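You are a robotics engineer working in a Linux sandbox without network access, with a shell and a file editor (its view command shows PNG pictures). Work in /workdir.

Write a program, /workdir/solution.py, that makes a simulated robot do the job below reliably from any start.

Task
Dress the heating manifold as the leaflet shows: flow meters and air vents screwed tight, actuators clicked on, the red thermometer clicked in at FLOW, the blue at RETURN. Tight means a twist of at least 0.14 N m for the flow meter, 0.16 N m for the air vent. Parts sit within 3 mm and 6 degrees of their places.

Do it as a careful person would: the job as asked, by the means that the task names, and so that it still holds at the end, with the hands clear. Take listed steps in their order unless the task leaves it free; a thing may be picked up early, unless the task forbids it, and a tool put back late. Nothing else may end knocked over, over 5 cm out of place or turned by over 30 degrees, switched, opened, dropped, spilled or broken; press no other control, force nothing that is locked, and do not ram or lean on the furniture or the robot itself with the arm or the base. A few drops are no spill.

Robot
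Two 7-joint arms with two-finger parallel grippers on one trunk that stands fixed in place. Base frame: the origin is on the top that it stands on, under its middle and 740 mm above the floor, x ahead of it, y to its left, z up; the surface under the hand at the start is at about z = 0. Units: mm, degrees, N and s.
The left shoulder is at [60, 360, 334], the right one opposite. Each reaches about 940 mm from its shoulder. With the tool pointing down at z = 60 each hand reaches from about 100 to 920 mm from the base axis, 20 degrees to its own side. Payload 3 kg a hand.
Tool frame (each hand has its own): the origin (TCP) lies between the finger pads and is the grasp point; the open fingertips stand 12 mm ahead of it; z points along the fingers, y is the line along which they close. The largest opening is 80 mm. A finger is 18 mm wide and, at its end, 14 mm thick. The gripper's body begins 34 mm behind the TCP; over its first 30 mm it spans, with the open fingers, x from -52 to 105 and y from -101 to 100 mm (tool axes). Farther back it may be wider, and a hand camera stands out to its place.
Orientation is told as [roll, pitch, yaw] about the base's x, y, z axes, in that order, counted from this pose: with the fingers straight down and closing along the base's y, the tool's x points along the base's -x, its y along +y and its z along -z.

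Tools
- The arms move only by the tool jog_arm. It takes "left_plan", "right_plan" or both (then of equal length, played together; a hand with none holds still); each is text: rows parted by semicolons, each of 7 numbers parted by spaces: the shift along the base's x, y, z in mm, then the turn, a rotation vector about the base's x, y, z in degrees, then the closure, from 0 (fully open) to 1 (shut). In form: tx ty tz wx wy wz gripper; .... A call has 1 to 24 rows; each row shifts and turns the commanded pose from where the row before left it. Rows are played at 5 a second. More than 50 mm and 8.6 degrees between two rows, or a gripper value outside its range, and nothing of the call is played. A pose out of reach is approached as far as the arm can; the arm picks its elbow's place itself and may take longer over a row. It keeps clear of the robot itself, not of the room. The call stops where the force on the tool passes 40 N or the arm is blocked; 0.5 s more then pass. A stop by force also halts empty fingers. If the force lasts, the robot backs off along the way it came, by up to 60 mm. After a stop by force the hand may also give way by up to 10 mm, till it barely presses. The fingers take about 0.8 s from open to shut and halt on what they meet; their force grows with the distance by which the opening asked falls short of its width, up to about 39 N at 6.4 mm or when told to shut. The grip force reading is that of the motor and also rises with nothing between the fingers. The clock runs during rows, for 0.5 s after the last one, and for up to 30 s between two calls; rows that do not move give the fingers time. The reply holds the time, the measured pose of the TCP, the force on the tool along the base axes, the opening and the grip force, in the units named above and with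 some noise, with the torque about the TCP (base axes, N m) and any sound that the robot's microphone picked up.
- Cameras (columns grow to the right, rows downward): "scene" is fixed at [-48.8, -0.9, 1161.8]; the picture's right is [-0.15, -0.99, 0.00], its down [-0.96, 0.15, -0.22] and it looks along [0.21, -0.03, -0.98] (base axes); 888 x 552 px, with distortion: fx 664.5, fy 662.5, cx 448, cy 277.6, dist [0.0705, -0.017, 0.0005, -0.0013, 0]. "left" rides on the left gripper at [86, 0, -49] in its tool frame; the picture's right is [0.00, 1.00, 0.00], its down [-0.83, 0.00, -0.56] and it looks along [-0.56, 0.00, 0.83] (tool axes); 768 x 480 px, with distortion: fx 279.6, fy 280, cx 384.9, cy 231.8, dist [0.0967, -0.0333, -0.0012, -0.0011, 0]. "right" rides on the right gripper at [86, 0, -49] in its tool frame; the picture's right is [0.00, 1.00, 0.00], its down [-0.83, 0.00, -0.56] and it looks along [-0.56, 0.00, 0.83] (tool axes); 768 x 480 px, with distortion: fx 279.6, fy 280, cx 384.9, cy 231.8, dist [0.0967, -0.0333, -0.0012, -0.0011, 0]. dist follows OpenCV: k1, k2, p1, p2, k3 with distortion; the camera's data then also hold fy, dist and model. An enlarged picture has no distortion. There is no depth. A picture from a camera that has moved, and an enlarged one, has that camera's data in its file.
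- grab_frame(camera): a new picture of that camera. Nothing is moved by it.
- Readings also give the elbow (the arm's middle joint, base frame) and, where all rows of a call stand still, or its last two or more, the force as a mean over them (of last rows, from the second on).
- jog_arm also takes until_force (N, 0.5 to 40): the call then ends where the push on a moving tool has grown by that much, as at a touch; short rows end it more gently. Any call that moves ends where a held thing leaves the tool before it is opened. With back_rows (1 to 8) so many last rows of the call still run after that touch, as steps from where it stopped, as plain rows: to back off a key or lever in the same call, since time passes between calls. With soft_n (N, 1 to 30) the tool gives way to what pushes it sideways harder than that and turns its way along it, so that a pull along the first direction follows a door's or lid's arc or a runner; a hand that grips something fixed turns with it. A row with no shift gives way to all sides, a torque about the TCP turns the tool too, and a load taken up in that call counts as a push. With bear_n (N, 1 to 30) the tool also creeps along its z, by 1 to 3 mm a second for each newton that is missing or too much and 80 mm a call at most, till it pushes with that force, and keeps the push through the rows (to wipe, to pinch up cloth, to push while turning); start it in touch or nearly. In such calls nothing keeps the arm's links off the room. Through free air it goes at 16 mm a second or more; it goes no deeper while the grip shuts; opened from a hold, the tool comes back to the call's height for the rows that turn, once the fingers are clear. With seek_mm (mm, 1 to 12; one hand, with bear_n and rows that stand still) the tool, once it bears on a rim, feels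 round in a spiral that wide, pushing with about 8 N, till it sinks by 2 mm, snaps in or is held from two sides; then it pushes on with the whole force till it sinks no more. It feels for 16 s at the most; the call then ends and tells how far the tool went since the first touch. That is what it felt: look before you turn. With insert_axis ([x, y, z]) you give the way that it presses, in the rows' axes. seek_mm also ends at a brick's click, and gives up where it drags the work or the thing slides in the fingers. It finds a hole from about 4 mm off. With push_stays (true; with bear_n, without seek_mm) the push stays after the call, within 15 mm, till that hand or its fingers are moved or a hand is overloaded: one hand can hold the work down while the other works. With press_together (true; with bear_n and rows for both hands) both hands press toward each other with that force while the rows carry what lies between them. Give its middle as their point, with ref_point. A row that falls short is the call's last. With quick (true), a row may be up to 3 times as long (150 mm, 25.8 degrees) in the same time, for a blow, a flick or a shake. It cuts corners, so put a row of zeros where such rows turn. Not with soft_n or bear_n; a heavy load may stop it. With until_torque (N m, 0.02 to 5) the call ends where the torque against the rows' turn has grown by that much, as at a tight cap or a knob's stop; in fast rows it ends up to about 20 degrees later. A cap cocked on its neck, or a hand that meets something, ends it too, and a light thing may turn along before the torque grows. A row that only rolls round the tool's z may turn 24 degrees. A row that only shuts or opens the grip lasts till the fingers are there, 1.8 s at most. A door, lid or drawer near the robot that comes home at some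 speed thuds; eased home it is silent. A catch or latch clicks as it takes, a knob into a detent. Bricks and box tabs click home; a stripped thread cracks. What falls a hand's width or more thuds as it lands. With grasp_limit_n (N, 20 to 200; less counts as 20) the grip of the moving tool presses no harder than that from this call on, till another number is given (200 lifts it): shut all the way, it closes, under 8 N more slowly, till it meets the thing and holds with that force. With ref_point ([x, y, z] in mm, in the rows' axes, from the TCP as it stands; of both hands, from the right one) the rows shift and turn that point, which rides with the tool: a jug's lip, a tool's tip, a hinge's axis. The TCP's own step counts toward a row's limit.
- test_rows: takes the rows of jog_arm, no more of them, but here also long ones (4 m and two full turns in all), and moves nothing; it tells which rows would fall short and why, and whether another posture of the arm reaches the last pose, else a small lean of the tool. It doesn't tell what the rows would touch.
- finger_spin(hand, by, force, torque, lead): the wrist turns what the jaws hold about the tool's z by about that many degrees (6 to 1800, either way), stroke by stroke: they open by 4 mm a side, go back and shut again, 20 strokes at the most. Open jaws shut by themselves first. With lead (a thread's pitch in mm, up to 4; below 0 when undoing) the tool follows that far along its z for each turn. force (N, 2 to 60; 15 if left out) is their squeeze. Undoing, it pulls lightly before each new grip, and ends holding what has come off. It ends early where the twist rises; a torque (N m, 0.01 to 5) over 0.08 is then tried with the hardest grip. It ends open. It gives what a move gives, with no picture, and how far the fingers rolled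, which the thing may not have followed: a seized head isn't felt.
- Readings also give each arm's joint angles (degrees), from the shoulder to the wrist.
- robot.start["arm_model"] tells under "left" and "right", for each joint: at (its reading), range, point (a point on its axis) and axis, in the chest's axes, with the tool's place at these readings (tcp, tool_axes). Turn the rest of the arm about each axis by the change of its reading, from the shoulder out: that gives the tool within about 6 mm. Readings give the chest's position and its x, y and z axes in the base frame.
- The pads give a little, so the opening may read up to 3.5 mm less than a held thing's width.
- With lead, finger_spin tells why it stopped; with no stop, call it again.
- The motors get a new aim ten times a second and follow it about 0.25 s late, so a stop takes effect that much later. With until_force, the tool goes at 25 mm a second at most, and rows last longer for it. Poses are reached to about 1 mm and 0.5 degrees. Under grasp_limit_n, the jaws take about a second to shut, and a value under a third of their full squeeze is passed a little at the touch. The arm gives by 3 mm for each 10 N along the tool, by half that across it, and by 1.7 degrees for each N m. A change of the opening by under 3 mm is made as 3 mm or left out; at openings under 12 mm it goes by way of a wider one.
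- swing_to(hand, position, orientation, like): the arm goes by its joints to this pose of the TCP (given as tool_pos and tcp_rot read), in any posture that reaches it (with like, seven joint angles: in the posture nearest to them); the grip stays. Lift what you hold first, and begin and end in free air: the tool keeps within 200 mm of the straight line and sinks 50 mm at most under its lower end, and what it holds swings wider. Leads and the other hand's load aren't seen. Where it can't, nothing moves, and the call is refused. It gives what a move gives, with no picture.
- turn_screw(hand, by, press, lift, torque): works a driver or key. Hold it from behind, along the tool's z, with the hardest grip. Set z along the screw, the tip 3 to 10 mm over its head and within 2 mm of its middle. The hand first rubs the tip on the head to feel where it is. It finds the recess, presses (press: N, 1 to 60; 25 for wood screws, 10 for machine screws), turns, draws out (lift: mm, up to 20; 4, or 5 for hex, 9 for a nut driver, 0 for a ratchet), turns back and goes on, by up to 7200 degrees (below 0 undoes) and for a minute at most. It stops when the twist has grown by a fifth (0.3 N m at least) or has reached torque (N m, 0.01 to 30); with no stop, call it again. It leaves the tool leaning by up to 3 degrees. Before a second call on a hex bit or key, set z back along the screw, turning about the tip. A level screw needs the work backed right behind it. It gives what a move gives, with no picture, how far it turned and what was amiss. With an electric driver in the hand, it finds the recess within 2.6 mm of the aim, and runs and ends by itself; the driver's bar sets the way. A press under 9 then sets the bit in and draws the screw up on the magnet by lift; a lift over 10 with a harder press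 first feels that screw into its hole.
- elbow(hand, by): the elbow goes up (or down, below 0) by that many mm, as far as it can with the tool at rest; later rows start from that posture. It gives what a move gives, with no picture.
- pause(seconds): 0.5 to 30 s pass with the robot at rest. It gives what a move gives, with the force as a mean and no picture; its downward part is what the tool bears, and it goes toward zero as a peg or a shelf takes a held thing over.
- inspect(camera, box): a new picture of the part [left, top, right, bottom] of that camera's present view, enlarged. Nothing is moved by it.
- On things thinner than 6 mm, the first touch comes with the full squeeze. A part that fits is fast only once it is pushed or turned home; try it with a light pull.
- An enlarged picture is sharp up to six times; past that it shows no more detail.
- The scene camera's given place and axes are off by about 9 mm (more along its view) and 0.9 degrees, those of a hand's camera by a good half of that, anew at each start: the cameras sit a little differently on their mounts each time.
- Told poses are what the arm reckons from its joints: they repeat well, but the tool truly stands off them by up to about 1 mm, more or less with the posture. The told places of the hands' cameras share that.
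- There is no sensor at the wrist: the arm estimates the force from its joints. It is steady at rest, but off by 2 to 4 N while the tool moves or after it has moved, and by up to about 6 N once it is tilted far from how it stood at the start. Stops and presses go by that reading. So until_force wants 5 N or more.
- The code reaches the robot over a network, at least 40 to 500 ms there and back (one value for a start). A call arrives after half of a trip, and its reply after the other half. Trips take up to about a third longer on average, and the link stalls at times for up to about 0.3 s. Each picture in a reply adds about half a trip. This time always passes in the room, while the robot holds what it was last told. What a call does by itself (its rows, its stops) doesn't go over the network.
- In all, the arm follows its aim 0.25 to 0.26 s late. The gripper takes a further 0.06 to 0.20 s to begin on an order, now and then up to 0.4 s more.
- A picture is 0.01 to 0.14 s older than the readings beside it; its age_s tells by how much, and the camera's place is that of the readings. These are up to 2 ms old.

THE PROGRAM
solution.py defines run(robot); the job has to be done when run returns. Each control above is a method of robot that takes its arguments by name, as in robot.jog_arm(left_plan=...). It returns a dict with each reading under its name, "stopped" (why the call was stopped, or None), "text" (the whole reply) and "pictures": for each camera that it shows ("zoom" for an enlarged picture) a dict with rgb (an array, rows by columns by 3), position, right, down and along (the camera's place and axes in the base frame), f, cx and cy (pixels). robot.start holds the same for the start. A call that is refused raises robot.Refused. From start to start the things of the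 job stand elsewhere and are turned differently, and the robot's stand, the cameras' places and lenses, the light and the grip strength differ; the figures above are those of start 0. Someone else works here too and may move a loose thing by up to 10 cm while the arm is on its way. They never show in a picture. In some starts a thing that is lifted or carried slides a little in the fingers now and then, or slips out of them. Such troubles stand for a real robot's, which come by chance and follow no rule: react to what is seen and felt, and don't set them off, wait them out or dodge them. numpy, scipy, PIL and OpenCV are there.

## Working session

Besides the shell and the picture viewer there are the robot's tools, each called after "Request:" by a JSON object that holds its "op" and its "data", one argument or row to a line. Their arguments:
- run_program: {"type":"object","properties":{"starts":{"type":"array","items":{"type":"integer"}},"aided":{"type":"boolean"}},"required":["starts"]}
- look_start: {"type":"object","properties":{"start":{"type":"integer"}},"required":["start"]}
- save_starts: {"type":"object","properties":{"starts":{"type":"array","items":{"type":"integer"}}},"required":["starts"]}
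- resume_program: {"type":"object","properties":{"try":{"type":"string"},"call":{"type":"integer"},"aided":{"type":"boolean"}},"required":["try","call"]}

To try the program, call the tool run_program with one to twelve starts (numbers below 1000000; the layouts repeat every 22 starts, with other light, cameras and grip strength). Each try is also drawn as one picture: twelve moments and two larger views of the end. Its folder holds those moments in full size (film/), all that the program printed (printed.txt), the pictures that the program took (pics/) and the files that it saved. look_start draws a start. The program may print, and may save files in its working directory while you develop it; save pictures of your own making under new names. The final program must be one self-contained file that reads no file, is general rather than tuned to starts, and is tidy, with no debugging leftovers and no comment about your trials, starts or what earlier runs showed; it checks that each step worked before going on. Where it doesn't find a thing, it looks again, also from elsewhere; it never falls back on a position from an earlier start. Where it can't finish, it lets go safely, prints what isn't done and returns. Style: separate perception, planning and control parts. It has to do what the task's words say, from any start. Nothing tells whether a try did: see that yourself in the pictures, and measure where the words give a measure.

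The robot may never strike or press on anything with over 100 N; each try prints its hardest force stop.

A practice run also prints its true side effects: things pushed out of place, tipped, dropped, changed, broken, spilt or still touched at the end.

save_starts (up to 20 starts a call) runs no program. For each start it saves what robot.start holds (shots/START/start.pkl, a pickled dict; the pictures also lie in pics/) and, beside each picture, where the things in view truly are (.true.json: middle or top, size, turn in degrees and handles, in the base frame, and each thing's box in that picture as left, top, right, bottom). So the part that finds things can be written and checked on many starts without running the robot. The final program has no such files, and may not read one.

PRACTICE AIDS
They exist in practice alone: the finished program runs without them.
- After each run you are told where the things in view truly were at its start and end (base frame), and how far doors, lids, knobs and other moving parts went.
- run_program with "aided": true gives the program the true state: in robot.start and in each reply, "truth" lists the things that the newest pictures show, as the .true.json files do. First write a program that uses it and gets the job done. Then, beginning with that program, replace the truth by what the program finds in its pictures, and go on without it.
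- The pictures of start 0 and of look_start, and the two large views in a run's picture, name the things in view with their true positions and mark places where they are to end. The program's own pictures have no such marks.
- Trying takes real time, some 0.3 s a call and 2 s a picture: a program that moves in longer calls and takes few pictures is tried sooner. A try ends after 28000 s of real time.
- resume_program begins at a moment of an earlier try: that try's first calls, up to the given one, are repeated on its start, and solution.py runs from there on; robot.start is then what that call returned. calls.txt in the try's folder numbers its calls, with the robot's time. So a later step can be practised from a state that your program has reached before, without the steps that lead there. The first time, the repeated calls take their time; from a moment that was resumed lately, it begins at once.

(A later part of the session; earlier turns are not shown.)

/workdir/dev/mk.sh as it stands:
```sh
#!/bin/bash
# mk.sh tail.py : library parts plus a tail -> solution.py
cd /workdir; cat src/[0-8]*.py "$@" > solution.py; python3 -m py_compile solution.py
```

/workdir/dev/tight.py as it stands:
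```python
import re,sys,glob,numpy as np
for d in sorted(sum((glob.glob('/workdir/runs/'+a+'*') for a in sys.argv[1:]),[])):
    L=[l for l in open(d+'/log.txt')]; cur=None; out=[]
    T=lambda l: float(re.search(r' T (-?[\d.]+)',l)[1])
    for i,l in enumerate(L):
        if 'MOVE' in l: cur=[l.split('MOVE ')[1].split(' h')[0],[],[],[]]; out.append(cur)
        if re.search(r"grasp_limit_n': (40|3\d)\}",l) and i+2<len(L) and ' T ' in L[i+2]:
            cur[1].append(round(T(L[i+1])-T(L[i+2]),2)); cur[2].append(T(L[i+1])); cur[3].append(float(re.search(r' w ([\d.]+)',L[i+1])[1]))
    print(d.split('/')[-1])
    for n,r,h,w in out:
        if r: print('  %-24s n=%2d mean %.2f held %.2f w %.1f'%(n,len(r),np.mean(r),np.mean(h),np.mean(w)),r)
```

```bash
cd /workdir && cat src/20_view.py src/30_find.py
```

```text
# ======================================================================================
# Perception
# ======================================================================================


class Camera:
    """What is learnt about a hand camera: its error on the mount and the colour that the table has for it."""

    def __init__(self):
        self.error = Pose(np.zeros(3))
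        self.table = None


class View:
    """One picture, the camera's place and the known solids that may hide things in it."""

    def __init__(self, picture, camera, screens=()):
        self.rgb, self.camera, self.screens = picture["rgb"], camera, list(screens)
        axes = np.transpose([picture["right"], picture["down"], picture["along"]])
        self.told = Pose(picture["position"], Rotation.from_matrix(axes).as_matrix())
        self.focal = np.array([picture["f"], picture.get("fy", picture["f"])])
        self.centre = np.array([picture["cx"], picture["cy"]])
        self.lens = np.array(picture.get("dist", np.zeros(5)), float)
        self.size = np.array(self.rgb.shape[1::-1])
        self.smoothed = {}

    @property
    def pose(self):
        return self.told * self.camera.error

    def image(self, local):
        """Pixels of points that are given in the camera's frame."""
        depth = np.maximum(local[..., 2], 1.0)
        x, y = local[..., 0] / depth, local[..., 1] / depth
        k1, k2, p1, p2, k3 = self.lens
        r2 = np.minimum(x * x + y * y, 2.6)
        gain = 1 + r2 * (k1 + r2 * (k2 + r2 * k3))
        bent = [x * gain + 2 * p1 * x * y + p2 * (r2 + 2 * x * x), y * gain + 2 * p2 * x * y + p1 * (r2 + 2 * y * y)]
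        return np.stack(bent, -1) * self.focal + self.centre

    def rays(self, pixels):
        matrix = np.array([[self.focal[0], 0, self.centre[0]], [0, self.focal[1], self.centre[1]], [0, 0, 1]])
        flat = cv2.undistortPoints(np.reshape(pixels, (-1, 1, 2)).astype(float), matrix, self.lens)[:, 0]
        return np.c_[flat, np.ones(len(flat))] @ self.pose.R.T

    def on_level(self, pixels, z):
        rays = self.rays(pixels)
        return self.pose.p + rays * ((z - self.pose.p[2]) / np.minimum(rays[:, 2:], -1e-6))

    def scale(self, point):
        """Pixels to the millimetre at a point."""
        return self.focal[0] / max(self.pose.local(point)[2], 1.0)

    def behind(self, solids):
        """The same picture, with more things that may hide parts of it."""
        view = copy.copy(self)
        view.screens = self.screens + list(solids)
        vars(view).pop("depth", None)
        return view

    @cached_property
    def depth(self):
        """How far the sight is free, at every fourth pixel."""
        columns, rows = (np.arange(2, size, 4) for size in self.size)
        rays, free = self.rays(grid(rows, columns)[:, ::-1]), np.full(len(rows) * len(columns), 1e4)
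        for solid in self.screens:
            free = np.minimum(free, solid.first_hit(self.pose.p, rays))
        return cv2.erode(free.reshape(len(rows), -1).astype(np.float32), np.ones((3, 3)))

    def look(self, points):
        """The pixels of points, and whether each is in sight."""
        local = self.pose.local(points)
        pixels = self.image(local)
        cell = np.clip(pixels, 0, self.size - 1).astype(int) // 4
        inside = np.all((pixels > 5) & (pixels < self.size - 6), -1) & (local[..., 2] > 20)
        return pixels, inside & (local[..., 2] < self.depth[cell[..., 1], cell[..., 0]] + 6)

    def tones(self, blur):
        """Logarithms of brightness, of red over green and of green over blue."""
        blur = round(max(blur, 0.6) * 2) / 2
        if blur not in self.smoothed:
            mix = np.array([[0.2, 0.4, 0.1], [1, -1, 0], [0, 1, -1]], np.float32)
            self.smoothed[blur] = cv2.GaussianBlur(np.log(self.rgb + np.float32(12)) @ mix.T, (0, 0), blur)
        return self.smoothed[blur]

    @cached_property
    def colours(self):
        """For each pixel, how much it looks like BRASS, RED, BLUE and PALE; the table is the reference."""
        red, yellow = np.moveaxis(self.tones(1)[..., 1:] - self.camera.table, -1, 0)
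        is_red, is_blue = ramp(red - 0.3 * yellow, 0.2, 0.45), ramp(red + yellow, -0.7, -0.95)
        is_brass = ramp(yellow, 0.12, 0.35) * (1 - is_red)
        is_pale = ramp(red + yellow, -0.1, -0.25) * (1 - is_blue) * (1 - is_red)
        return np.dstack([is_brass, is_red, is_blue, is_pale]).astype(np.float32)


def sample(image, pixels):
    flat = pixels.reshape(-1, pixels.shape[-2], 2).astype(np.float32)
    values = cv2.remap(image, flat, None, cv2.INTER_LINEAR, borderMode=cv2.BORDER_REPLICATE)
    return values.reshape(*pixels.shape[:-1], -1)


def learn_table(camera, views):
    """Most of the ground in front of the robot is bare table."""
    ground = grid(np.arange(150, 600, 10), np.arange(-550, 550, 10), [0])
    tones = []
    for view in views:
        pixels, seen = view.look(ground)
        tones.append(sample(view.tones(1), pixels)[seen, 1:])
    camera.table = np.median(np.vstack(tones), 0)


def across(view, points, tangents):
    """Unit vectors in the picture at right angles to an outline."""
    ahead, here = (view.image(view.pose.local(p)) for p in (points + 0.1 * tangents, points))
    return unit(ahead - here)[:, ::-1] * [1, -1]


def match_edges(view, shape, pose, reach):
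    """Pairs points of a shape's outline with the nearest clear edges in the picture."""
    scale = view.scale(pose.at(shape.height / 2))
    points, tangents = shape.edges(pose, view.pose.p, max(1.0, 1.5 / scale))
    pixels, seen = view.look(points)
    if seen.sum() < 10:
        return None
    points, pixels, normals = points[seen], pixels[seen], across(view, points[seen], tangents[seen])
    reach = max(reach * scale, 1.0)
    steps = np.arange(-np.ceil(2 * reach) - 2, np.ceil(2 * reach) + 3) / 2
    line = pixels[:, None] + normals[:, None] * steps[:, None]
    beside = normals[:, None, ::-1] * [1, -1] * max(0.4 * scale, 0.7)
    tones = view.tones(min(0.4 * scale, 1.5))
    profile = sum(sample(tones, line + side * beside) for side in (-1, 0, 1)) / 3
    slope = np.linalg.norm(profile[:, 2:] - profile[:, :-2], axis=2)
    before, here, after, steps = slope[:, :-2], slope[:, 1:-1], slope[:, 2:], steps[2:-2]
    merit = np.minimum(here, 0.3) * ((here > before) & (here >= after)) * np.exp(-(steps / reach) ** 2)
    best = np.arange(len(points)), merit.argmax(1)
    bend = np.minimum(before[best] - 2 * here[best] + after[best], -1e-9)
    found = pixels + normals * (steps[best[1]] + 0.25 * (before[best] - after[best]) / bend)[:, None]
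    clear = merit[best] > 0.012
    return pose.local(points[clear]), normals[clear], found[clear], reach


def fit(arrange, spreads, reaches):
    """Finds the numbers with which outlines lie best on the edges in their pictures.

    arrange(numbers) lists (view, shape, pose); the numbers start at zero and are expected within spreads."""
    spreads, numbers = np.array(spreads, float), np.zeros(len(spreads))
    for reach in reaches:
        matches = [match_edges(*sighting, reach) for sighting in arrange(numbers)]

        def misses(trial):
            rows = [np.zeros(0)]
            for (view, _, pose), match in zip(arrange(trial), matches):
                if match:
                    points, normals, found, pixels = match
                    rows.append(np.sum((view.image(view.pose.local(pose(points))) - found) * normals, 1) / pixels)
            return np.concatenate(rows) * 2.5

        miss = misses(numbers)
        slopes = np.column_stack([(misses(numbers + step) - miss) / 0.01 for step in np.diag(spreads) * 0.01])
        change = np.zeros(len(spreads))
        for _ in range(4):
            weighted = slopes.T / (1 + (miss + slopes @ change) ** 2) / 10
            change = -np.linalg.solve(weighted @ slopes + np.eye(len(change)), weighted @ miss + numbers / spreads)
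        numbers = numbers + change * spreads
    return numbers


def flat_pose(x, y, heading):
    return Pose([x, y, 0], turn(heading * UP))


def find_manifold(views):
    """Slides the pattern of brass fittings and bare steel over the pictures."""
    plain = Manifold(Pose(-Manifold.MIDDLE * [1, 1, 0]))
    brass = np.array([pose.at(shape.height / 2) for shape, pose in plain.fittings])
    steel = plain.pose(grid([plain.RETURN, plain.FLOW], [25, -25, -75, -125, -185], [plain.BAR]))
    xs, ys = np.arange(0, 720, 3.0), np.arange(-600, 600, 3.0)
    maps = []
    for colour, level in ((BRASS, brass[0, 2]), (PALE, plain.BAR)):
        looks = [(view, *view.look(grid(xs, ys, [level]).reshape(len(xs), -1, 3))) for view in views]
        total = sum(sample(view.colours, pixels)[..., colour] * seen for view, pixels, seen in looks)
        maps.append(cv2.GaussianBlur(total / (sum(seen for *_, seen in looks) + 0.1), (0, 0), 1.5).astype(np.float32))
    best = (0.0, None)
    for heading in span(60, 3):
        score = 1.0
        for image, points in zip(maps, (brass, steel)):
            shifts = np.round(flat_pose(0, 0, heading)(points)[:, :2] / 3).astype(int)
            score = score * sum(np.roll(image, -shift, (0, 1)) for shift in shifts) / len(shifts)
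        i, j = np.unravel_index(score.argmax(), score.shape)
        if score[i, j] > best[0]:
            best = (score[i, j], flat_pose(xs[i], ys[j], heading) * plain.pose)
    return Manifold(best[1]) if best[0] > 0.3 else None


def align_view(view, manifold):
    """The shift of the manifold, over the table and toward the camera, with which its fittings look most like brass."""
    toward = unit(view.pose.p - manifold.pose(Manifold.MIDDLE))
    shifts = grid(span(24, 1.5), span(24, 1.5), span(30, 6)) @ np.array([EX, EY, toward])
    score = np.zeros(len(shifts))
    for shape, pose in manifold.fittings:
        points, _, areas = shape.skin(pose, view.pose.p, 4.0)
        pixels = view.image(view.pose.local(points + shifts[:, None]))
        score += sample(view.colours, pixels)[..., BRASS] @ (areas * view.look(points)[1])
    return shifts[score.argmax()]


def outline_match(views, manifold):
    """How much of the fittings' outlines lies on edges of the pictures."""
    matches = [edge_match(view, shape, pose, IN_PLACE, 0.4)[0] for view in (view.behind([]) for view in views)
               for shape, pose in manifold.fittings if view.look(shape.middle(pose)[None])[1][0]]
    return sum(matches) / max(len(matches), 12)


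def calibrate(camera, views, manifold):
    """Finds the error of one camera's mount together with the manifold's exact pose."""
    camera.error, feet = Pose(np.zeros(3)), np.array([pose.p for _, pose in manifold.fittings])
    views = [view for view in (view.behind([]) for view in views) if view.look(feet + 10 * UP)[1].sum() >= 8]
    targets = [unit(view.pose.local(feet + align_view(view, manifold))) for view in views]
    spreads = np.array([10, 10, 3, 8, 8, 12, 0.7, 0.7, 0.7])

    def arrange(numbers):
        camera.error = Pose(numbers[3:6], turn(numbers[6:]))
        return Manifold(manifold.pose * flat_pose(*numbers[:3]))

    def misses(numbers):
        points = np.array([pose.p for _, pose in arrange(numbers).fittings])
        rows = [(unit(view.pose.local(points)) - target).ravel() * 100 for view, target in zip(views, targets)]
        return np.concatenate([*rows, numbers / spreads])

    def polish(rough):
        fresh = [view.behind([]) for view in views]

        def sightings(numbers):
            fittings = arrange(rough + numbers).fittings
            return [(view, shape, pose) for view in fresh for shape, pose in fittings]

        return rough + fit(sightings, spreads, (3, 2.5, 2, 1.5, 1, 0.7, 0.7))

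    return arrange(polish(polish(least_squares(misses, np.zeros(len(spreads)), loss="soft_l1").x)))


def find_leaflet(views, manifold):
    """The leaflet stands behind the manifold, more or less to one side. It is pale, and ruled down its middle and sides."""

    def mean_over(poses, points, image_of):
        looks = [(view, *view.look(np.array([pose(points) for pose in poses]))) for view in views]
        total = sum(sample(image_of(view), pixels)[..., 0] * seen for view, pixels, seen in looks)
        return np.mean(total / (sum(seen for *_, seen in looks) + 0.1), 1)

    def paleness(poses, points):
        return mean_over(poses, points, lambda view: view.colours[..., PALE] - 0.5)

    def thin_lines(view):
        return np.minimum(cv2.morphologyEx(view.tones(0.6)[..., 0], cv2.MORPH_BLACKHAT, np.ones((5, 5))), 0.08)

    poses = [manifold.pose * Leaflet.USUAL * Pose(y * EY) for y in span(600, 2)]
    pale = paleness(poses, grid([0], [0], [10, 25, 40, 55]))
    pose = poses[np.convolve(pale, np.ones(int(Leaflet.width / 2)), "same").argmax()]
    poses = [pose.turned(turn(angle * UP), pose.p).shifted(x * EX) for x, angle in grid(span(30, 1), span(8, 0.4))]
    pose = poses[np.argmax(paleness(poses, Leaflet.FOOT + 3 * UP) - paleness(poses, Leaflet.FOOT - 3 * UP))]
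    poses = [pose * Pose(y * EY) for y in span(25, 1)]
    return poses[mean_over(poses, Leaflet.RULES, thin_lines).argmax()]


LIKELY, SURE = 0.45, 0.75
IN_PLACE = np.zeros((1, 3))


def colour_match(view, kind, pose, shifts):
    """For each shift of a pose: how well the part's faces have their colours, and how much of them is in sight."""
    points, colours, areas = kind.skin(pose, view.pose.p, 3.5)
    pixels, seen = view.look(points + shifts[:, None])
    agree = np.take_along_axis(sample(view.colours, pixels), colours[None, :, None], 2)[..., 0]
    weights = seen * areas / np.sqrt(np.bincount(colours, areas))[colours]
    return np.sum(agree * weights, 1) / (weights.sum(1) + 1e-6), seen @ areas / areas.sum()


def edge_hits(view, kind, pose, shifts, tolerance):
    """For each shift of a pose and each point of the part's outline: how clear an edge the picture shows there,
    and whether the point is in sight. Also each point's share of the outline, and the way that it faces."""
    points, tangents = kind.edges(pose, view.pose.p, 3.5)
    pixels, seen = view.look(points + shifts[:, None])
    scale = view.scale(kind.middle(pose))
    blur = max(tolerance * scale, 1.0)
    normals, tones = across(view, points, tangents), view.tones(blur * 0.8)
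    over, along = (np.linalg.norm(sample(tones, pixels + way) - sample(tones, pixels - way), axis=2)
                   for way in 1.3 * blur * np.array([normals, normals[:, ::-1] * [1, -1]]))
    flat = pixels[len(shifts) // 2] / scale
    shares = 1 / np.sum(ramp(np.linalg.norm(flat - flat[:, None], axis=2), 3, 0), 1)
    outward = normals * np.sign(np.sum(normals * (flat - flat.mean(0)), 1, keepdims=True))
    return ramp(over - 2 * along, 0.01, 0.1) * seen, seen, shares, outward


def edge_match(view, kind, pose, shifts, tolerance):
    """For each shift of a pose: how much of the part's outline lies on edges of the picture."""
    hits, seen, shares, _ = edge_hits(view, kind, pose, shifts, tolerance)
    return hits @ shares / (seen @ shares + 1e-6)


def stands_out(view, kind, pose):
    """Whether the picture has edges on all sides of a part. The walls and the leaflet are grey too, but have not."""
    hits, _, shares, outward = edge_hits(view, kind, pose, IN_PLACE, 0.7)
    sides = np.maximum(turns(UP, np.arange(0, 360, 30))[:, :2, 0] @ outward.T, 0) ** 2 * shares
    return np.min(sides @ hits[0] / sides.sum(1)) > 0.12


def likeness(view, kind, pose, shifts=IN_PLACE, tolerance=0.7):
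    """For each shift of a pose: how well the picture shows the part there (0 to 1), and how much of it is in sight."""
    colour, in_sight = colour_match(view, kind, pose, shifts)
    return np.sqrt(colour * edge_match(view, kind, pose, shifts, tolerance)), in_sight


def best_views(views, kind, pose, count):
    """The views that show most of a part, and show it largest."""
    probes = pose(grid([-kind.radius, kind.radius], [-kind.radius, kind.radius], [0.3, 0.9]) * [0.7, 0.7, kind.height])
    merits = []
    for view in views:
        steep = unit(view.pose.p - pose.p)[2]
        merits.append(view.look(probes)[1].mean() ** 3 * view.scale(pose.p) * ramp(steep, 0.2, 0.8))
    return [views[i] for i in np.argsort(merits)[::-1][:count] if merits[i] > 0.25 * max(merits) > 0]


def judge(views, kind, pose, shifts=IN_PLACE, tolerance=0.7):
    """The likeness over several views, for each shift."""
    if not views:
        return np.zeros(len(shifts))
    scores, weights = np.moveaxis([likeness(view, kind, pose, shifts, tolerance) for view in views], 1, 0)
    return np.sum(scores * weights ** 2, 0) / np.maximum(np.sum(weights ** 2, 0), 0.3 * len(views))


def refine(views, shape, pose, spreads, reaches, frame=np.eye(3)):
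    """Fits a pose to the pictures. The spreads are those of its shift and its turn, in the axes of frame."""
    middle = pose.at(shape.height / 2)

    def place(numbers):
        return pose.turned(turn(frame @ numbers[3:]), middle).shifted(frame @ numbers[:3])

    return place(fit(lambda numbers: [(view, shape, place(numbers)) for view in views], spreads, reaches))


def refine_resting(views, kind, pose, manifold, reaches=(2.5, 1.8, 1.2, 0.8)):
    """Fits a part that rests on the ground. Only a thermometer may lean on something at an angle of its own."""
    tilt = kind.settled(angle_between(pose.axis, UP))
    if 20 < tilt < 70:
        return refine(views, kind, pose, (4, 4, 2, 8, 8, 10), reaches)
    fitted = refine(views, kind, pose, (4, 4, 0.4, 0.4, 0.4, 10), reaches)
    return kind.resting(manifold.ground(kind.middle(fitted)), heading_of(fitted.axis), tilt)


def colour_peaks(views, colour, level, size, cells):
    """The cells over which the views agree most on a colour at some height."""
    total, count = np.zeros((2, *cells.shape[:2]), np.float32)
    for view in views:
        pixels, seen = view.look(cells + level * UP)
        total += sample(view.colours, pixels)[..., colour] * seen
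        count += seen
    pitch = np.linalg.norm(cells[0, 0] - cells[0, 1])
    share = cv2.GaussianBlur(total / np.maximum(count, 1), (0, 0), 0.75 * size / pitch)
    return cells[(share >= cv2.dilate(share, np.ones((7, 7)))) & (share > 0.08)]


def guesses(views, kind, tilt, mark, manifold, cells):
    """Rough poses of what might be parts of a kind that rest at a tilt."""
    colour, height, radius = mark
    shifts = grid(*[span(max(8, 0.7 * kind.radius), 2)] * 2, [0])
    poses = [kind.resting(np.zeros(3), heading, tilt) for heading in range(0, 360 if tilt % 180 else 1, 15)]
    for peak in colour_peaks(views, colour, poses[0].at(height)[2], radius, cells):
        placed = [pose.shifted(manifold.ground(peak) - pose.at(height) * [1, 1, 0]) for pose in poses]
        chosen = best_views(views, kind, placed[0], 2)
        if judge(chosen, kind, placed[0], shifts, 2.0).max() < 0.15:
            continue
        scores = np.array([judge(chosen, kind, pose, shifts, 1.5) for pose in placed])
        best = scores.max(1)
        for i in np.argsort(best)[::-1]:
            if best[i] > max(0.3, 0.8 * best.max()) and best[i] >= max(best[i - 1], best[(i + 1) % len(best)]):
                yield placed[i].shifted(shifts[scores[i].argmax()])


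def sunk_in(kind, pose, solids):
    """Whether a part would stand inside one of the solids."""
    core = pose(np.outer([kind.marks[0][1], 0.75 * kind.height], UP))
    return any(solid.distance(core).min() < 4 for solid in solids)


def find_parts(views, manifold, kinds, middle, reach, taken):
    """Lists (score, kind, pose) for the loose parts near a place and outside the taken room, the surest first."""
    xs, ys = (middle[i] + span(reach[i], 3) for i in range(2))
    cells = grid(xs, ys, [0]).reshape(len(xs), len(ys), 3)
    found = []
    for kind, tilt, mark in ((kind, tilt, mark) for kind in kinds for tilt in (0.0, *kind.tilts) for mark in kind.marks):
        for pose in guesses(views, kind, tilt, mark, manifold, cells):
            if manifold.on_table(pose.p) and not sunk_in(kind, pose, taken):
                chosen = best_views(views, kind, pose, 4)
                pose = refine_resting(chosen, kind, pose, manifold)
                if not kind.grey or any(stands_out(view, kind, pose) for view in chosen):
                    found.append((float(judge(chosen, kind, pose)[0]), kind, pose))
    kept, taken = [], list(taken)
    for score, kind, pose in sorted(found, key=lambda entry: -entry[0]):
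        if score > LIKELY and not sunk_in(kind, pose, taken):
            kept.append((score, kind, pose))
            taken += [solid.moved(pose) for solid in kind.solids]
    return kept


def is_gone(views, kind, pose):
    """Whether the pictures have a good sight of a part's place and do not show it there."""
    clear = [view for view in best_views(views, kind, pose, 3)
             if likeness(view, kind, pose)[1][0] > 0.9 and view.scale(pose.p) > 0.7]
    shifts = grid(span(3, 1.5), span(3, 1.5), [0])
    return bool(clear) and max(judge([view], kind, pose, shifts).max() for view in clear) < 0.8 * LIKELY


def locate_resting(view, kind, pose, manifold):
    """The exact pose of a part that rests about where it is expected, and how sure that is. A grey part takes on
    the colour of what lights it, so its outline alone may speak for it. That also tells an actuator's ends apart."""
    starts, shifts, fits = [pose], grid(span(6, 1), span(6, 1), [0]), []
    if kind is ACTUATOR:
        starts.append(Pose.along(pose.at(kind.height), -pose.axis))
    for handicap, start in zip((0.0, 0.05), starts):
        start = start.shifted(shifts[judge([view], kind, start, shifts, 1.0).argmax()])
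        fitted = refine_resting([view], kind, start, manifold, (2, 1.5, 1, 0.7, 0.5))
        fits.append((edge_match(view, kind, fitted, IN_PLACE, 0.5)[0] - handicap, fitted))
    outline, pose = max(fits, key=lambda entry: entry[0])
    return pose, float(max(judge([view], kind, pose, tolerance=0.5)[0], outline if kind.grey else 0))


def locate_held(view, kind, pose, tool):
    """The exact pose of a part between the fingers, where it may have slid or swung, and how sure that is.
    A grey part is told by its outline alone, since what lies behind it is often grey as well."""

    def merit(candidate, shifts, tolerance):
        colour = 1.0 if kind.grey else colour_match(view, kind, candidate, shifts)[0]
        slide = np.linalg.norm(kind.middle(candidate) + shifts - kind.middle(pose), axis=1)
        return (np.sqrt(colour) * edge_match(view, kind, candidate, shifts, tolerance)
                - slide / 80 - angle_between(candidate.axis, pose.axis) / 150)

    shifts, starts = grid(span(8, 1), [0], span(11, 1)) @ tool.R.T, []
    for swing in span(20, 5):
        swung = pose.turned(turn(swing * tool.R[:, 1]), tool.p)
        merits = merit(swung, shifts, 0.7)
        starts.append((merits.max(), swung.shifted(shifts[merits.argmax()])))
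    starts = [pose] + [start for _, start in sorted(starts, key=lambda entry: -entry[0])[:4]]
    fits = [refine([view], kind, start, (3, 0.7, 3, 0.7, 4, 0.7), (2, 1.5, 1, 0.7, 0.5, 0.4), tool.R) for start in starts]
    best = max(fits, key=lambda fitted: merit(fitted, IN_PLACE, 0.3)[0])
    return best, float(edge_match(view, kind, best, IN_PLACE, 0.4)[0])


def locate_guide(view, shape, pose):
    """The shift over the table that puts a stud, a well or a fitted part where the picture shows it."""
    return refine([view], shape, pose, (1.5, 1.5, 0.1, 0.1, 0.1, 0.1), (2, 1.5, 1, 0.7, 0.5)).p - pose.p


def locate_fitted(view, kind, pose):
    """The pose of a part on its guide, where it may stand too high, and how sure that is."""
    rises = grid([0], [0], np.arange(-2, 16, 0.5))
    pose = pose.shifted(rises[judge([view], kind, pose, rises, 0.5).argmax()])
    pose = refine([view], kind, pose, (0.3, 0.3, 2, 1, 1, 0.1), (1.2, 0.8, 0.6, 0.4))
    return pose, float(judge([view], kind, pose, tolerance=0.5)[0])
```

```bash
cat /tmp/ep.txt; cd /workdir; dev/mk.sh dev/log.py dev/t_job.py
```

```text
0:  Rm^72 Rm Lm^72 Lm Rm~90 Rm^72 Rm Rm~-70s-20 Rm^72 Rm Lv Rv~90 Rv^70 Lv Lc Rc Rc(2.1,0.5) Lc^55 Lc LT LT Lr Lr^15 Lr Rr^55 Rr Rr^55 Lr La Ra^70 Ra La^70 La Ra^70 La  [35 moves 50s max 6s]
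1:  Rc^15(1.6,0.1) Lr^DRAG[-17.  30.](4.1,3.3) La^-25 Lr^-25 Rm Rm^72 Rm Lm^72 Lm Rm~P9 Lm^72 Lm Lv Lv Lc Rc Rc Rc^55(1.6,0.5) Lc LT LT Lr Rr^ Lr Rr^55 Lr Rr^-15 Lr La Ra^35 La Ra^70 La Ra~P-6 Ra^70 La  [36 moves 108s max 13s]
2:  Lv~P9 Rm^72 Rm Lm^72 Lm Rm^72 Lm Lm^72 Lm Lv Lv^70 Lv Rc Rc Lc(2.4,0.4) Lc^55 Lc RT LT Rr Rr^25 Rr Rr^55 Lr Rr^55 Lr Ra^70 Ra Ra^63 Ra La^70 La Ra~P-6 Ra^70 La  [35 moves 67s max 9s]
3:  Rm~P9 Rm Lm Rm Rm^72 Rm Lv^70 Lv Lv~110 Lv^70 Lv Lc Rc Rc Rc RT RT Rr Rr Rr^55 Rr Rr^55 Rr Ra La^70 La Ra^70 Ra Ra^70 Ra  [30 moves 28s max 6s]
4:  Lr^25 La^70 Lr^DRAG[ 30. -52.](3.1,2.2) Rm Lm Lm^67 Lm Rm^72 Rm Lv Lv Rc Rc Lc(1.9,0.4) Lc^25 Rc RT RT Rr Lr Lr Rr^55 Lr La Ra^70 Ra Ra^70 La Ra~90 Ra^70 La  [31 moves 78s max 11s]
5:  Rm~P9 RT~P27 Lr^ La~P-6 Rm Lm^72 Rm Lm^72 Lm Rm^72 Rm Lv Lv~90 Rv^70 Lv Rc(1.6,0.5) Lc^55 Lc Rc^15 Rc Lc^55(1.9,0.3) Lc RT15 LT Rr Lr Rr Rr^55 Lr La La^55 La La^70r-15 La Ra^55 La  [36 moves 53s max 12s]
6:  Lv~90r12(1.6,0.2) Rm Rm^72 Lm Lm~-90 Rm^72 Lm Rm~90s-20 Lm^67 Lm Lv Lv^70 Lv Rc Rc Rc Lc(2.3,0.4) RT LT Rr Rr Rr^55 Lr Lr^15 Lr Ra Ra^70 Ra Ra^70 La Ra~-70s-35 Ra^70 La  [33 moves 56s max 9s]
7:  Ra^70r15(3.0,0.5) Rm Rm^72 Rm Rm~90 Rm^72 Rm Lm~-90 Lm^72 Lm Lv~P9 Lv^70 Lv Rv~P9 Rv^70 Lv Rc Rc Rc Rc^45 Rc RT RT Rr Rr Rr^55 Lr Rr^55 Lr La Ra Ra^ La Ra^70 La  [35 moves 80s max 14s]
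8:  Rm^72 Rm Rm^72 Rm Lm~-90 Lm^72 Lm Rm~110 Rm^72 Rm Lv Lv~-90 Lv^70 Lv Lc Rc Rc Lc^35 Lc LT LT15 Rr Lr Lr Rr^25 Rr La Ra^70 Ra La^70 La La^70r15 La  [33 moves 26s max 3s]
9:  Lr^-25 Lm Rm^72 Lm Rm^72(1.7,0.4) Lm Rm~-90 Rm^72 Lm Lv Rv~-70s-20 Rv^63 Lv Rc Rc Lc(2.2,0.4) Lc^45 Lc RT LT Rr Lr Lr Lr^15 Lr Ra^15 Ra Ra^70 Ra Ra^70r-15 La Ra^70r-15 La  [33 moves 49s max 9s]
10:  Rm~90s-20(1.7,0.2) Lm Rm^72 Rm Lm^67 Lm Lm~P9 Lm^72 Lm Rv Lv~P9 Lv^55 Lv Lc Rc Lc Rc(2.2,0.5) RT RT Rr Rr Lr Lr^55 Lr Ra La Ra^70 La La^70 La  [30 moves 33s max 6s]
11:  Rc^DRAG[30. 52.](3.2,2.3) Lv~-70s20 Rm Rm^72 Rm Lm~-90 Lm^72 Lm Rm^72 Rm Lv^70 Lv Rv~P9 Rv^70 Rv Rc Rc^15 Rc Lc^55 Lc Lc^55 Lc LT RT Rr Lr Lr^-15 Lr Rr^55 Rr Ra Ra^70 Ra Ra^70 Ra Ra^70r15(2.0,0.4) Ra  [37 moves 43s max 11s]
12:  Lv~P9 Lm Rm Lm^72 Lm Rm~-90 Rm^72 Rm Lv^70 Lv Rv^70r15 Lv Lc Rc Lc(1.8,0.4) Rc^25 Rc RT LT Rr Lr Lr Rr^55(2.4,0.3) Lr La Ra^70 Ra Ra^70 La Ra~90 Ra^70 La  [32 moves 57s max 9s]
13:  Rm^ RT~P27 Lr^DRAG[ 0. 90.](2.7,2.4) Rm Rm^72 Lm Lm~-90 Lm^72 Lm Rm~-90 Rm^72 Rm Lv Lv~90r12 Lv^70 Lv Lc Rc Lc Rc(1.6,0.6) LT RT25 Lr Lr Rr^25 Lr Rr^15 Lr La Ra^70 Ra Ra^70r-15 La Ra~-90 Ra^70 La  [36 moves 66s max 9s]
14:  Rm Rm~130 Rm^72 Rm Rm~145 Rm^72 Rm Rm~145s-20 Rm^72 Rm Lv Lv Rc Lc Lc Rc^35 Rc RT LT Lr Lr(2.2,0.6) Rr^55 Lr Rr^55 Lr Ra Ra^70 Ra Ra^70(1.6,0.3) La Ra^55(2.2,0.3) La  [32 moves 65s max 9s]
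15:  Rv~P9 Rm Lm^72 Lm Rm~-90 Lm^72 Lm Rm~P4 Rm^72 Lm Rv Rv^70 Lv Lc^55 Lc Lc^15 Lc Rc^-25 Rc Rc^15 Lc LT RT15 Rr Rr Lr(2.2,0.7) Rr^55 Rr La Ra~-90 Ra^70 Ra Ra^70r15(1.9,0.4) Ra La~90 La^70 La  [37 moves 63s max 8s]
16:  Rm Lm^72 Lm Rm^72 Rm Lm~90s20 Lm^72 Lm Rv Lv Lc Lc Rc Lc^55 Lc RT RT Lr Lr Rr^55(1.7,0.7) Rr Rr^55(2.0,0.6) Rr La Ra^70 Ra Ra~-90 Ra^70 Ra La^70r-15(2.0,0.4) La  [31 moves 22s max 2s]
17:  La~-90s-20 Rm^72 Rm Lm^72 Lm Rm~-90s-20 Rm^72 Lm Rm~P9 Rm^72 Lm Lv Rv~-90s40 Rv^70 Lv Rc Rc Lc^55 Lc Rc^55 Rc RT LT Rr Lr Rr^55 Lr Lr^-15 Lr Ra Ra La^70 La Ra^70r-15(1.7,0.1) La  [35 moves 59s max 8s]
18:  Rm Rm~-90 Rm^72 Rm Rm~110s20 Rm^72 Rm Rm~130 Rm^72 Rm Lv~P9 Lv^70 Lv Lv~P9 Lv^70 Lv Lc Rc Lc Lc^55 Lc LT LT15 Rr Lr Lr Lr^15 Lr Ra La^70 La Ra^70(2.1,0.3) Ra Ra~143 Ra^70 Ra  [36 moves 43s max 9s]
19:  Rm Rm Rm^72 Lm Rm^72 Rm Rv~-70 Lv^70 Lv Rv~110 Rv^70 Lv Lc Rc Rc Rc LT RT Rr Lr Lr(2.2,0.7) Rr^55 Rr La La Ra^70 Ra Ra~-50s-20 Ra^70 Ra  [30 moves 36s max 5s]
20:  RT~P24.5 Rv~90s-40 Rm Rm~90 Rm^72 Lm Rm~-90 Rm^72 Rm Rm~P9 Rm^72 Rm Lv Rv^70 Lv Rc Lc Lc^45 Lc Rc^45 Rc LT RT45 Rr Lr Rr^55 Lr Rr^55 Lr Ra^70 Ra Ra^70 Ra Ra^70r-15 La La~P-6 Ra^70 La  [38 moves 68s max 9s]
21:  Lm^72 Lm Lm^72 Lm Rm~P9 Rm^72 Rm Rm~-110 Rm^72 Rm Lv Lv Lc Rc Rc(1.6,0.5) Lc^15 Lc RT LT Rr Rr Lr(1.5,0.6) Rr^55 Lr Ra Ra^15 Ra Ra^63 La Ra^63 La  [31 moves 47s max 9s]
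```

Request:
{"op": "run_program", "data": {
  "starts": [81,82,83,84,85]
}}

```text
start 81: the program ran to its end; ended at 2217 s after 1093 calls; force stops 0; side effects: none; picture: runs/062_start81/film.png
truly, at the start (base frame, mm): locking collar middle [170.0, -78.0, 8.0], turned 101.0 degrees; adapter ring middle [503.0, -264.0, 6.0], turned 118.0 degrees; locking collar middle [170.0, 242.0, 8.0], turned 173.0 degrees; adapter ring middle [454.0, -415.0, 6.0], turned 14.0 degrees; locking collar middle [189.0, 75.0, 8.0], turned -150.0 degrees; adapter ring middle [135.0, -244.0, 6.0], turned 114.0 degrees; locking collar middle [210.0, 350.0, 8.0], turned -45.0 degrees; adapter ring middle [125.0, -167.0, 6.0], turned -42.0 degrees; flow meter middle [340.0, 213.0, 11.0], turned -11.0 degrees; valve actuator middle [265.0, -272.0, 21.0], turned 90.0 degrees; flow meter middle [233.0, 203.0, 11.0], turned -171.0 degrees; valve actuator middle [320.0, -396.0, 27.0], turned -108.0 degrees; flow meter middle [414.0, 195.0, 28.0], turned -112.0 degrees; valve actuator middle [394.0, -291.0, 21.0], turned 57.0 degrees; flow meter middle [374.0, 303.0, 11.0], turned 143.0 degrees; valve actuator middle [581.0, -334.0, 21.0], turned -95.0 degrees
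truly, at the end (base frame, mm): locking collar middle [375.0, -15.0, 74.0], turned -179.0 degrees; adapter ring middle [285.0, -15.0, 72.0], turned 78.0 degrees; locking collar middle [375.0, -65.0, 74.0], turned 71.0 degrees; adapter ring middle [285.0, 35.0, 72.0], turned 135.0 degrees; locking collar middle [374.0, -115.0, 74.0], turned 109.0 degrees; adapter ring middle [285.0, -114.0, 72.0], turned -146.0 degrees; locking collar middle [375.0, 35.0, 74.0], turned -126.0 degrees; adapter ring middle [285.0, -65.0, 72.0], turned -32.0 degrees; flow meter middle [375.0, -115.0, 94.0], turned -79.0 degrees; valve actuator middle [285.0, -115.0, 93.0], turned -49.0 degrees; flow meter middle [375.0, -65.0, 94.0], turned -51.0 degrees; valve actuator middle [285.0, 35.0, 93.0], turned -132.0 degrees; flow meter middle [375.0, 35.0, 94.0], turned -118.0 degrees; valve actuator middle [285.0, -65.0, 93.0], turned 96.0 degrees; flow meter middle [375.0, -15.0, 94.0], turned -41.0 degrees; valve actuator middle [285.0, -15.0, 93.0], turned 112.0 degrees
Trying again: the flow meter slipped out of the fingers.
Trying again: the actuator slipped out of the fingers.
The manifold is dressed.
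calls 1092 t 2216.7 cpu 188

start 82: the program ran to its end; ended at 1990 s after 987 calls; force stops 2, the hardest at 40 N; side effects: none; picture: runs/062_start82/film.png
truly, at the start (base frame, mm): locking collar middle [182.0, -34.0, 8.0], turned -76.0 degrees; adapter ring middle [181.0, -201.0, 6.0], turned 83.0 degrees; locking collar middle [432.0, 395.0, 8.0], turned -5.0 degrees; adapter ring middle [62.0, -239.0, 6.0], turned 33.0 degrees; locking collar middle [569.0, 246.0, 8.0], turned 64.0 degrees; adapter ring middle [411.0, -242.0, 6.0], turned -142.0 degrees; locking collar middle [109.0, 242.0, 8.0], turned 115.0 degrees; adapter ring middle [174.0, -385.0, 6.0], turned 55.0 degrees; flow meter middle [298.0, 246.0, 28.0], turned -65.0 degrees; valve actuator middle [316.0, -278.0, 21.0], turned -160.0 degrees; flow meter middle [438.0, 294.0, 11.0], turned 28.0 degrees; valve actuator middle [358.0, -357.0, 27.0], turned -107.0 degrees; flow meter middle [427.0, 159.0, 11.0], turned 157.0 degrees; valve actuator middle [527.0, -332.0, 21.0], turned 111.0 degrees; flow meter middle [458.0, 238.0, 11.0], turned 42.0 degrees; valve actuator middle [439.0, -421.0, 21.0], turned 14.0 degrees
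truly, at the end (base frame, mm): 
Trying again: the air vent slipped out of the fingers.
Trying again: the adapter ring slipped out of the fingers.
The manifold is dressed.
calls 985 t 1990.4 cpu 151

start 83: the program ran to its end; ended at 2450 s after 1027 calls; force stops 0; side effects: none; picture: runs/062_start83/film.png
truly, at the start (base frame, mm): locking collar middle [289.0, 246.0, 8.0], turned -158.0 degrees; adapter ring middle [263.0, -429.0, 6.0], turned 4.0 degrees; locking collar middle [226.0, 216.0, 8.0], turned 16.0 degrees; adapter ring middle [426.0, -548.0, 6.0], turned -76.0 degrees; adapter ring middle [191.0, -174.0, 6.0], turned -35.0 degrees; flow meter middle [307.0, 157.0, 11.0], turned 78.0 degrees; valve actuator middle [344.0, -387.0, 21.0], turned -155.0 degrees; flow meter middle [463.0, 69.0, 11.0], turned -140.0 degrees; valve actuator middle [332.0, -477.0, 21.0], turned 146.0 degrees; flow meter middle [377.0, 85.0, 11.0], turned -27.0 degrees; valve actuator middle [425.0, -383.0, 27.0], turned -88.0 degrees; flow meter middle [490.0, 210.0, 11.0], turned 99.0 degrees; valve actuator middle [425.0, -460.0, 27.0], turned -51.0 degrees; air vent middle [473.0, -221.0, 27.0], turned -100.0 degrees; red thermometer middle [465.0, -93.0, 22.0], turned -90.0 degrees; air vent middle [474.0, -312.0, 16.0], turned -144.0 degrees
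truly, at the end (base frame, mm): locking collar middle [375.0, -65.0, 74.0], turned 159.0 degrees; locking collar middle [375.0, -115.0, 74.0], turned -65.0 degrees; locking collar middle [375.0, -215.0, 74.0], turned -152.0 degrees; locking collar middle [375.0, -165.0, 74.0], turned 87.0 degrees; flow meter middle [375.0, -65.0, 94.0], turned -23.0 degrees; valve actuator middle [285.0, -215.0, 93.0], turned 21.0 degrees; flow meter middle [375.0, -165.0, 94.0], turned 52.0 degrees; valve actuator middle [285.0, -165.0, 93.0], turned 31.0 degrees; flow meter middle [375.0, -215.0, 94.0], turned -47.0 degrees; valve actuator middle [285.0, -115.0, 93.0], turned 34.0 degrees; flow meter middle [375.0, -115.0, 94.0], turned -62.0 degrees; valve actuator middle [285.0, -65.0, 93.0], turned 15.0 degrees; air vent middle [375.0, -280.0, 93.0], turned 86.0 degrees; red thermometer middle [375.0, 4.0, 84.0], turned 159.0 degrees; air vent middle [285.0, -280.0, 93.0], turned 147.0 degrees; blue thermometer middle [285.0, 4.0, 84.0], turned -108.0 degrees
Trying again: the flow meter slipped out of the fingers.
The manifold is dressed.
calls 1027 t 2449.7 cpu 191

start 84: the program ran to its end; ended at 2157 s after 1034 calls; force stops 0; side effects: none; picture: runs/062_start84/film.png
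truly, at the start (base frame, mm): locking collar middle [42.0, 200.0, 8.0], turned -120.0 degrees; adapter ring middle [194.0, -73.0, 6.0], turned -128.0 degrees; locking collar middle [353.0, 371.0, 8.0], turned 89.0 degrees; adapter ring middle [182.0, -136.0, 6.0], turned -159.0 degrees; locking collar middle [542.0, 234.0, 8.0], turned 42.0 degrees; adapter ring middle [172.0, -230.0, 6.0], turned 17.0 degrees; locking collar middle [441.0, 267.0, 8.0], turned 155.0 degrees; adapter ring middle [416.0, -270.0, 6.0], turned -164.0 degrees; flow meter middle [277.0, 206.0, 11.0], turned 164.0 degrees; valve actuator middle [350.0, -320.0, 21.0], turned 148.0 degrees; flow meter middle [135.0, 171.0, 11.0], turned 172.0 degrees; valve actuator middle [209.0, -305.0, 21.0], turned -158.0 degrees; flow meter middle [378.0, 190.0, 11.0], turned -165.0 degrees; valve actuator middle [451.0, -331.0, 27.0], turned -91.0 degrees; flow meter middle [367.0, 297.0, 28.0], turned -112.0 degrees; valve actuator middle [530.0, -385.0, 21.0], turned 123.0 degrees
truly, at the end (base frame, mm): locking collar middle [375.0, -115.0, 74.0], turned -159.0 degrees; adapter ring middle [285.0, -116.0, 72.0], turned 22.0 degrees; locking collar middle [375.0, -14.0, 74.0], turned 107.0 degrees; adapter ring middle [285.0, -65.0, 72.0], turned 59.0 degrees; locking collar middle [375.0, -66.0, 74.0], turned -46.0 degrees; adapter ring middle [285.0, -15.0, 72.0], turned -5.0 degrees; locking collar middle [375.0, 35.0, 74.0], turned 35.0 degrees; adapter ring middle [285.0, 35.0, 72.0], turned -135.0 degrees; flow meter middle [375.0, -15.0, 94.0], turned 11.0 degrees; valve actuator middle [285.0, -15.0, 93.0], turned -53.0 degrees; flow meter middle [375.0, -115.0, 94.0], turned 56.0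 degrees; valve actuator middle [285.0, -115.0, 93.0], turned 111.0 degrees; flow meter middle [375.0, -65.0, 94.0], turned 57.0 degrees; valve actuator middle [285.0, 35.0, 93.0], turned -43.0 degrees; flow meter middle [375.0, 35.0, 94.0], turned -118.0 degrees; valve actuator middle [285.0, -65.0, 93.0], turned 56.0 degrees
The manifold is dressed.
calls 1032 t 2157.2 cpu 176

start 85: the program ran to its end; ended at 1867 s after 897 calls; force stops 0; side effects: none; picture: runs/062_start85/film.png
truly, at the start (base frame, mm): locking collar middle [239.0, 202.0, 8.0], turned -172.0 degrees; adapter ring middle [143.0, -236.0, 6.0], turned -151.0 degrees; locking collar middle [273.0, 255.0, 8.0], turned -6.0 degrees; adapter ring middle [424.0, -476.0, 6.0], turned 99.0 degrees; locking collar middle [166.0, -41.0, 8.0], turned 7.0 degrees; adapter ring middle [191.0, 69.0, 6.0], turned -45.0 degrees; locking collar middle [482.0, 184.0, 8.0], turned 1.0 degrees; adapter ring middle [152.0, -99.0, 6.0], turned 7.0 degrees; flow meter middle [296.0, 206.0, 28.0], turned -76.0 degrees; valve actuator middle [242.0, -290.0, 27.0], turned -88.0 degrees; flow meter middle [337.0, 266.0, 11.0], turned -137.0 degrees; valve actuator middle [350.0, -335.0, 27.0], turned -82.0 degrees; flow meter middle [352.0, 179.0, 28.0], turned -79.0 degrees; valve actuator middle [560.0, -325.0, 21.0], turned 10.0 degrees; flow meter middle [449.0, 339.0, 11.0], turned -74.0 degrees; valve actuator middle [497.0, -423.0, 21.0], turned -124.0 degrees
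truly, at the end (base frame, mm): locking collar middle [375.0, -64.0, 74.0], turned 147.0 degrees; locking collar middle [375.0, -15.0, 74.0], turned -48.0 degrees; adapter ring middle [285.0, 35.0, 72.0], turned -141.0 degrees; locking collar middle [376.0, -115.0, 74.0], turned 14.0 degrees; adapter ring middle [285.0, -15.0, 72.0], turned -165.0 degrees; locking collar middle [375.0, 34.0, 74.0], turned -119.0 degrees; adapter ring middle [285.0, -66.0, 72.0], turned 177.0 degrees; flow meter middle [375.0, -15.0, 94.0], turned -58.0 degrees; valve actuator middle [285.0, -15.0, 93.0], turned -44.0 degrees; flow meter middle [375.0, -115.0, 94.0], turned -42.0 degrees; valve actuator middle [285.0, 35.0, 93.0], turned -45.0 degrees; flow meter middle [375.0, 35.0, 94.0], turned -145.0 degrees; valve actuator middle [285.0, -115.0, 93.0], turned 51.0 degrees; flow meter middle [375.0, -65.0, 94.0], turned 78.0 degrees; valve actuator middle [285.0, -65.0, 93.0], turned 112.0 degrees; air vent middle [285.0, -180.0, 93.0], turned -146.0 degrees
The manifold is dressed.
calls 896 t 1867.1 cpu 141
```

```bash
cd /workdir; grep -n "stopped (\|TROUBLE\|REFUSED" runs/062_start82/log.txt | grep -v "finger_spin\|until" | cut -c1-330; echo; grep -n "passed its limit" runs/062_start*/log.txt | cut -c1-420; python3 dev/tight.py runs/062_start8* 2>&1 | tail -12
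```

```text
152:[173] TROUBLE swing_to was refused: it found no way there; nothing moved
153:[172] REFUSED swing_to left [385.5, 388.33, 915.47] [-5.0, -45.0, 0.0, 100.0, 0.0, 55.0, -90.0] from [12.8, 6.6, 36.7, 139.2, -6.4, 35.7, -60.3]
328:[350] * swing_to r  t=853 [ 445.7 -127.3  131.6] F [ 0.  -0.8 -1.1] w 0.0 q7 -5.1 T -0.09 stopped (right hand): the held thing left the tool; the commanded pose is now the measured one
329:[350] TROUBLE the air vent slipped out of the fingers
615:[634] TROUBLE swing_to was refused: it found no way there; nothing moved
616:[633] REFUSED swing_to left [336.24, -201.87, 216.61] [55.2, 16.7, 9.1, 117.9, -8.8, 34.9, -52.2] from [-3.1, -44.9, -0.6, 99.8, -1.8, 55.3, -88.9]
746:[758] * swing_to r  t=1638 [ 393.3 -522.9  197.4] F [-0.6 -0.4 -0.2] w 0.0 q7 51.7 T -0.14 heard: thud | stopped (right hand): the held thing left the tool; the commanded pose is now the measured one
747:[758] TROUBLE the adapter ring slipped out of the fingers

runs/062_start82/log.txt:394:[418] * jog_arm r  t=1033 [ 375.  -180.6  103.2] F [-0.6  0.4 -0.6] w 31.5 q7 -43.8 T -0.09 stopped in row 5 (right hand): the force on the tool passed its limit at 40 N (the readings are from after the stop); the commanded pose is now the measured one
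runs/062_start82/log.txt:398:[422] * jog_arm r  t=1038 [ 375.  -179.7  103. ] F [-0.7  0.  -0.6] w 31.5 q7 -84.0 T -0.02 stopped in row 3 (right hand): the force on the tool passed its limit at 40 N (the readings are from after the stop); the commanded pose is now the measured one
```

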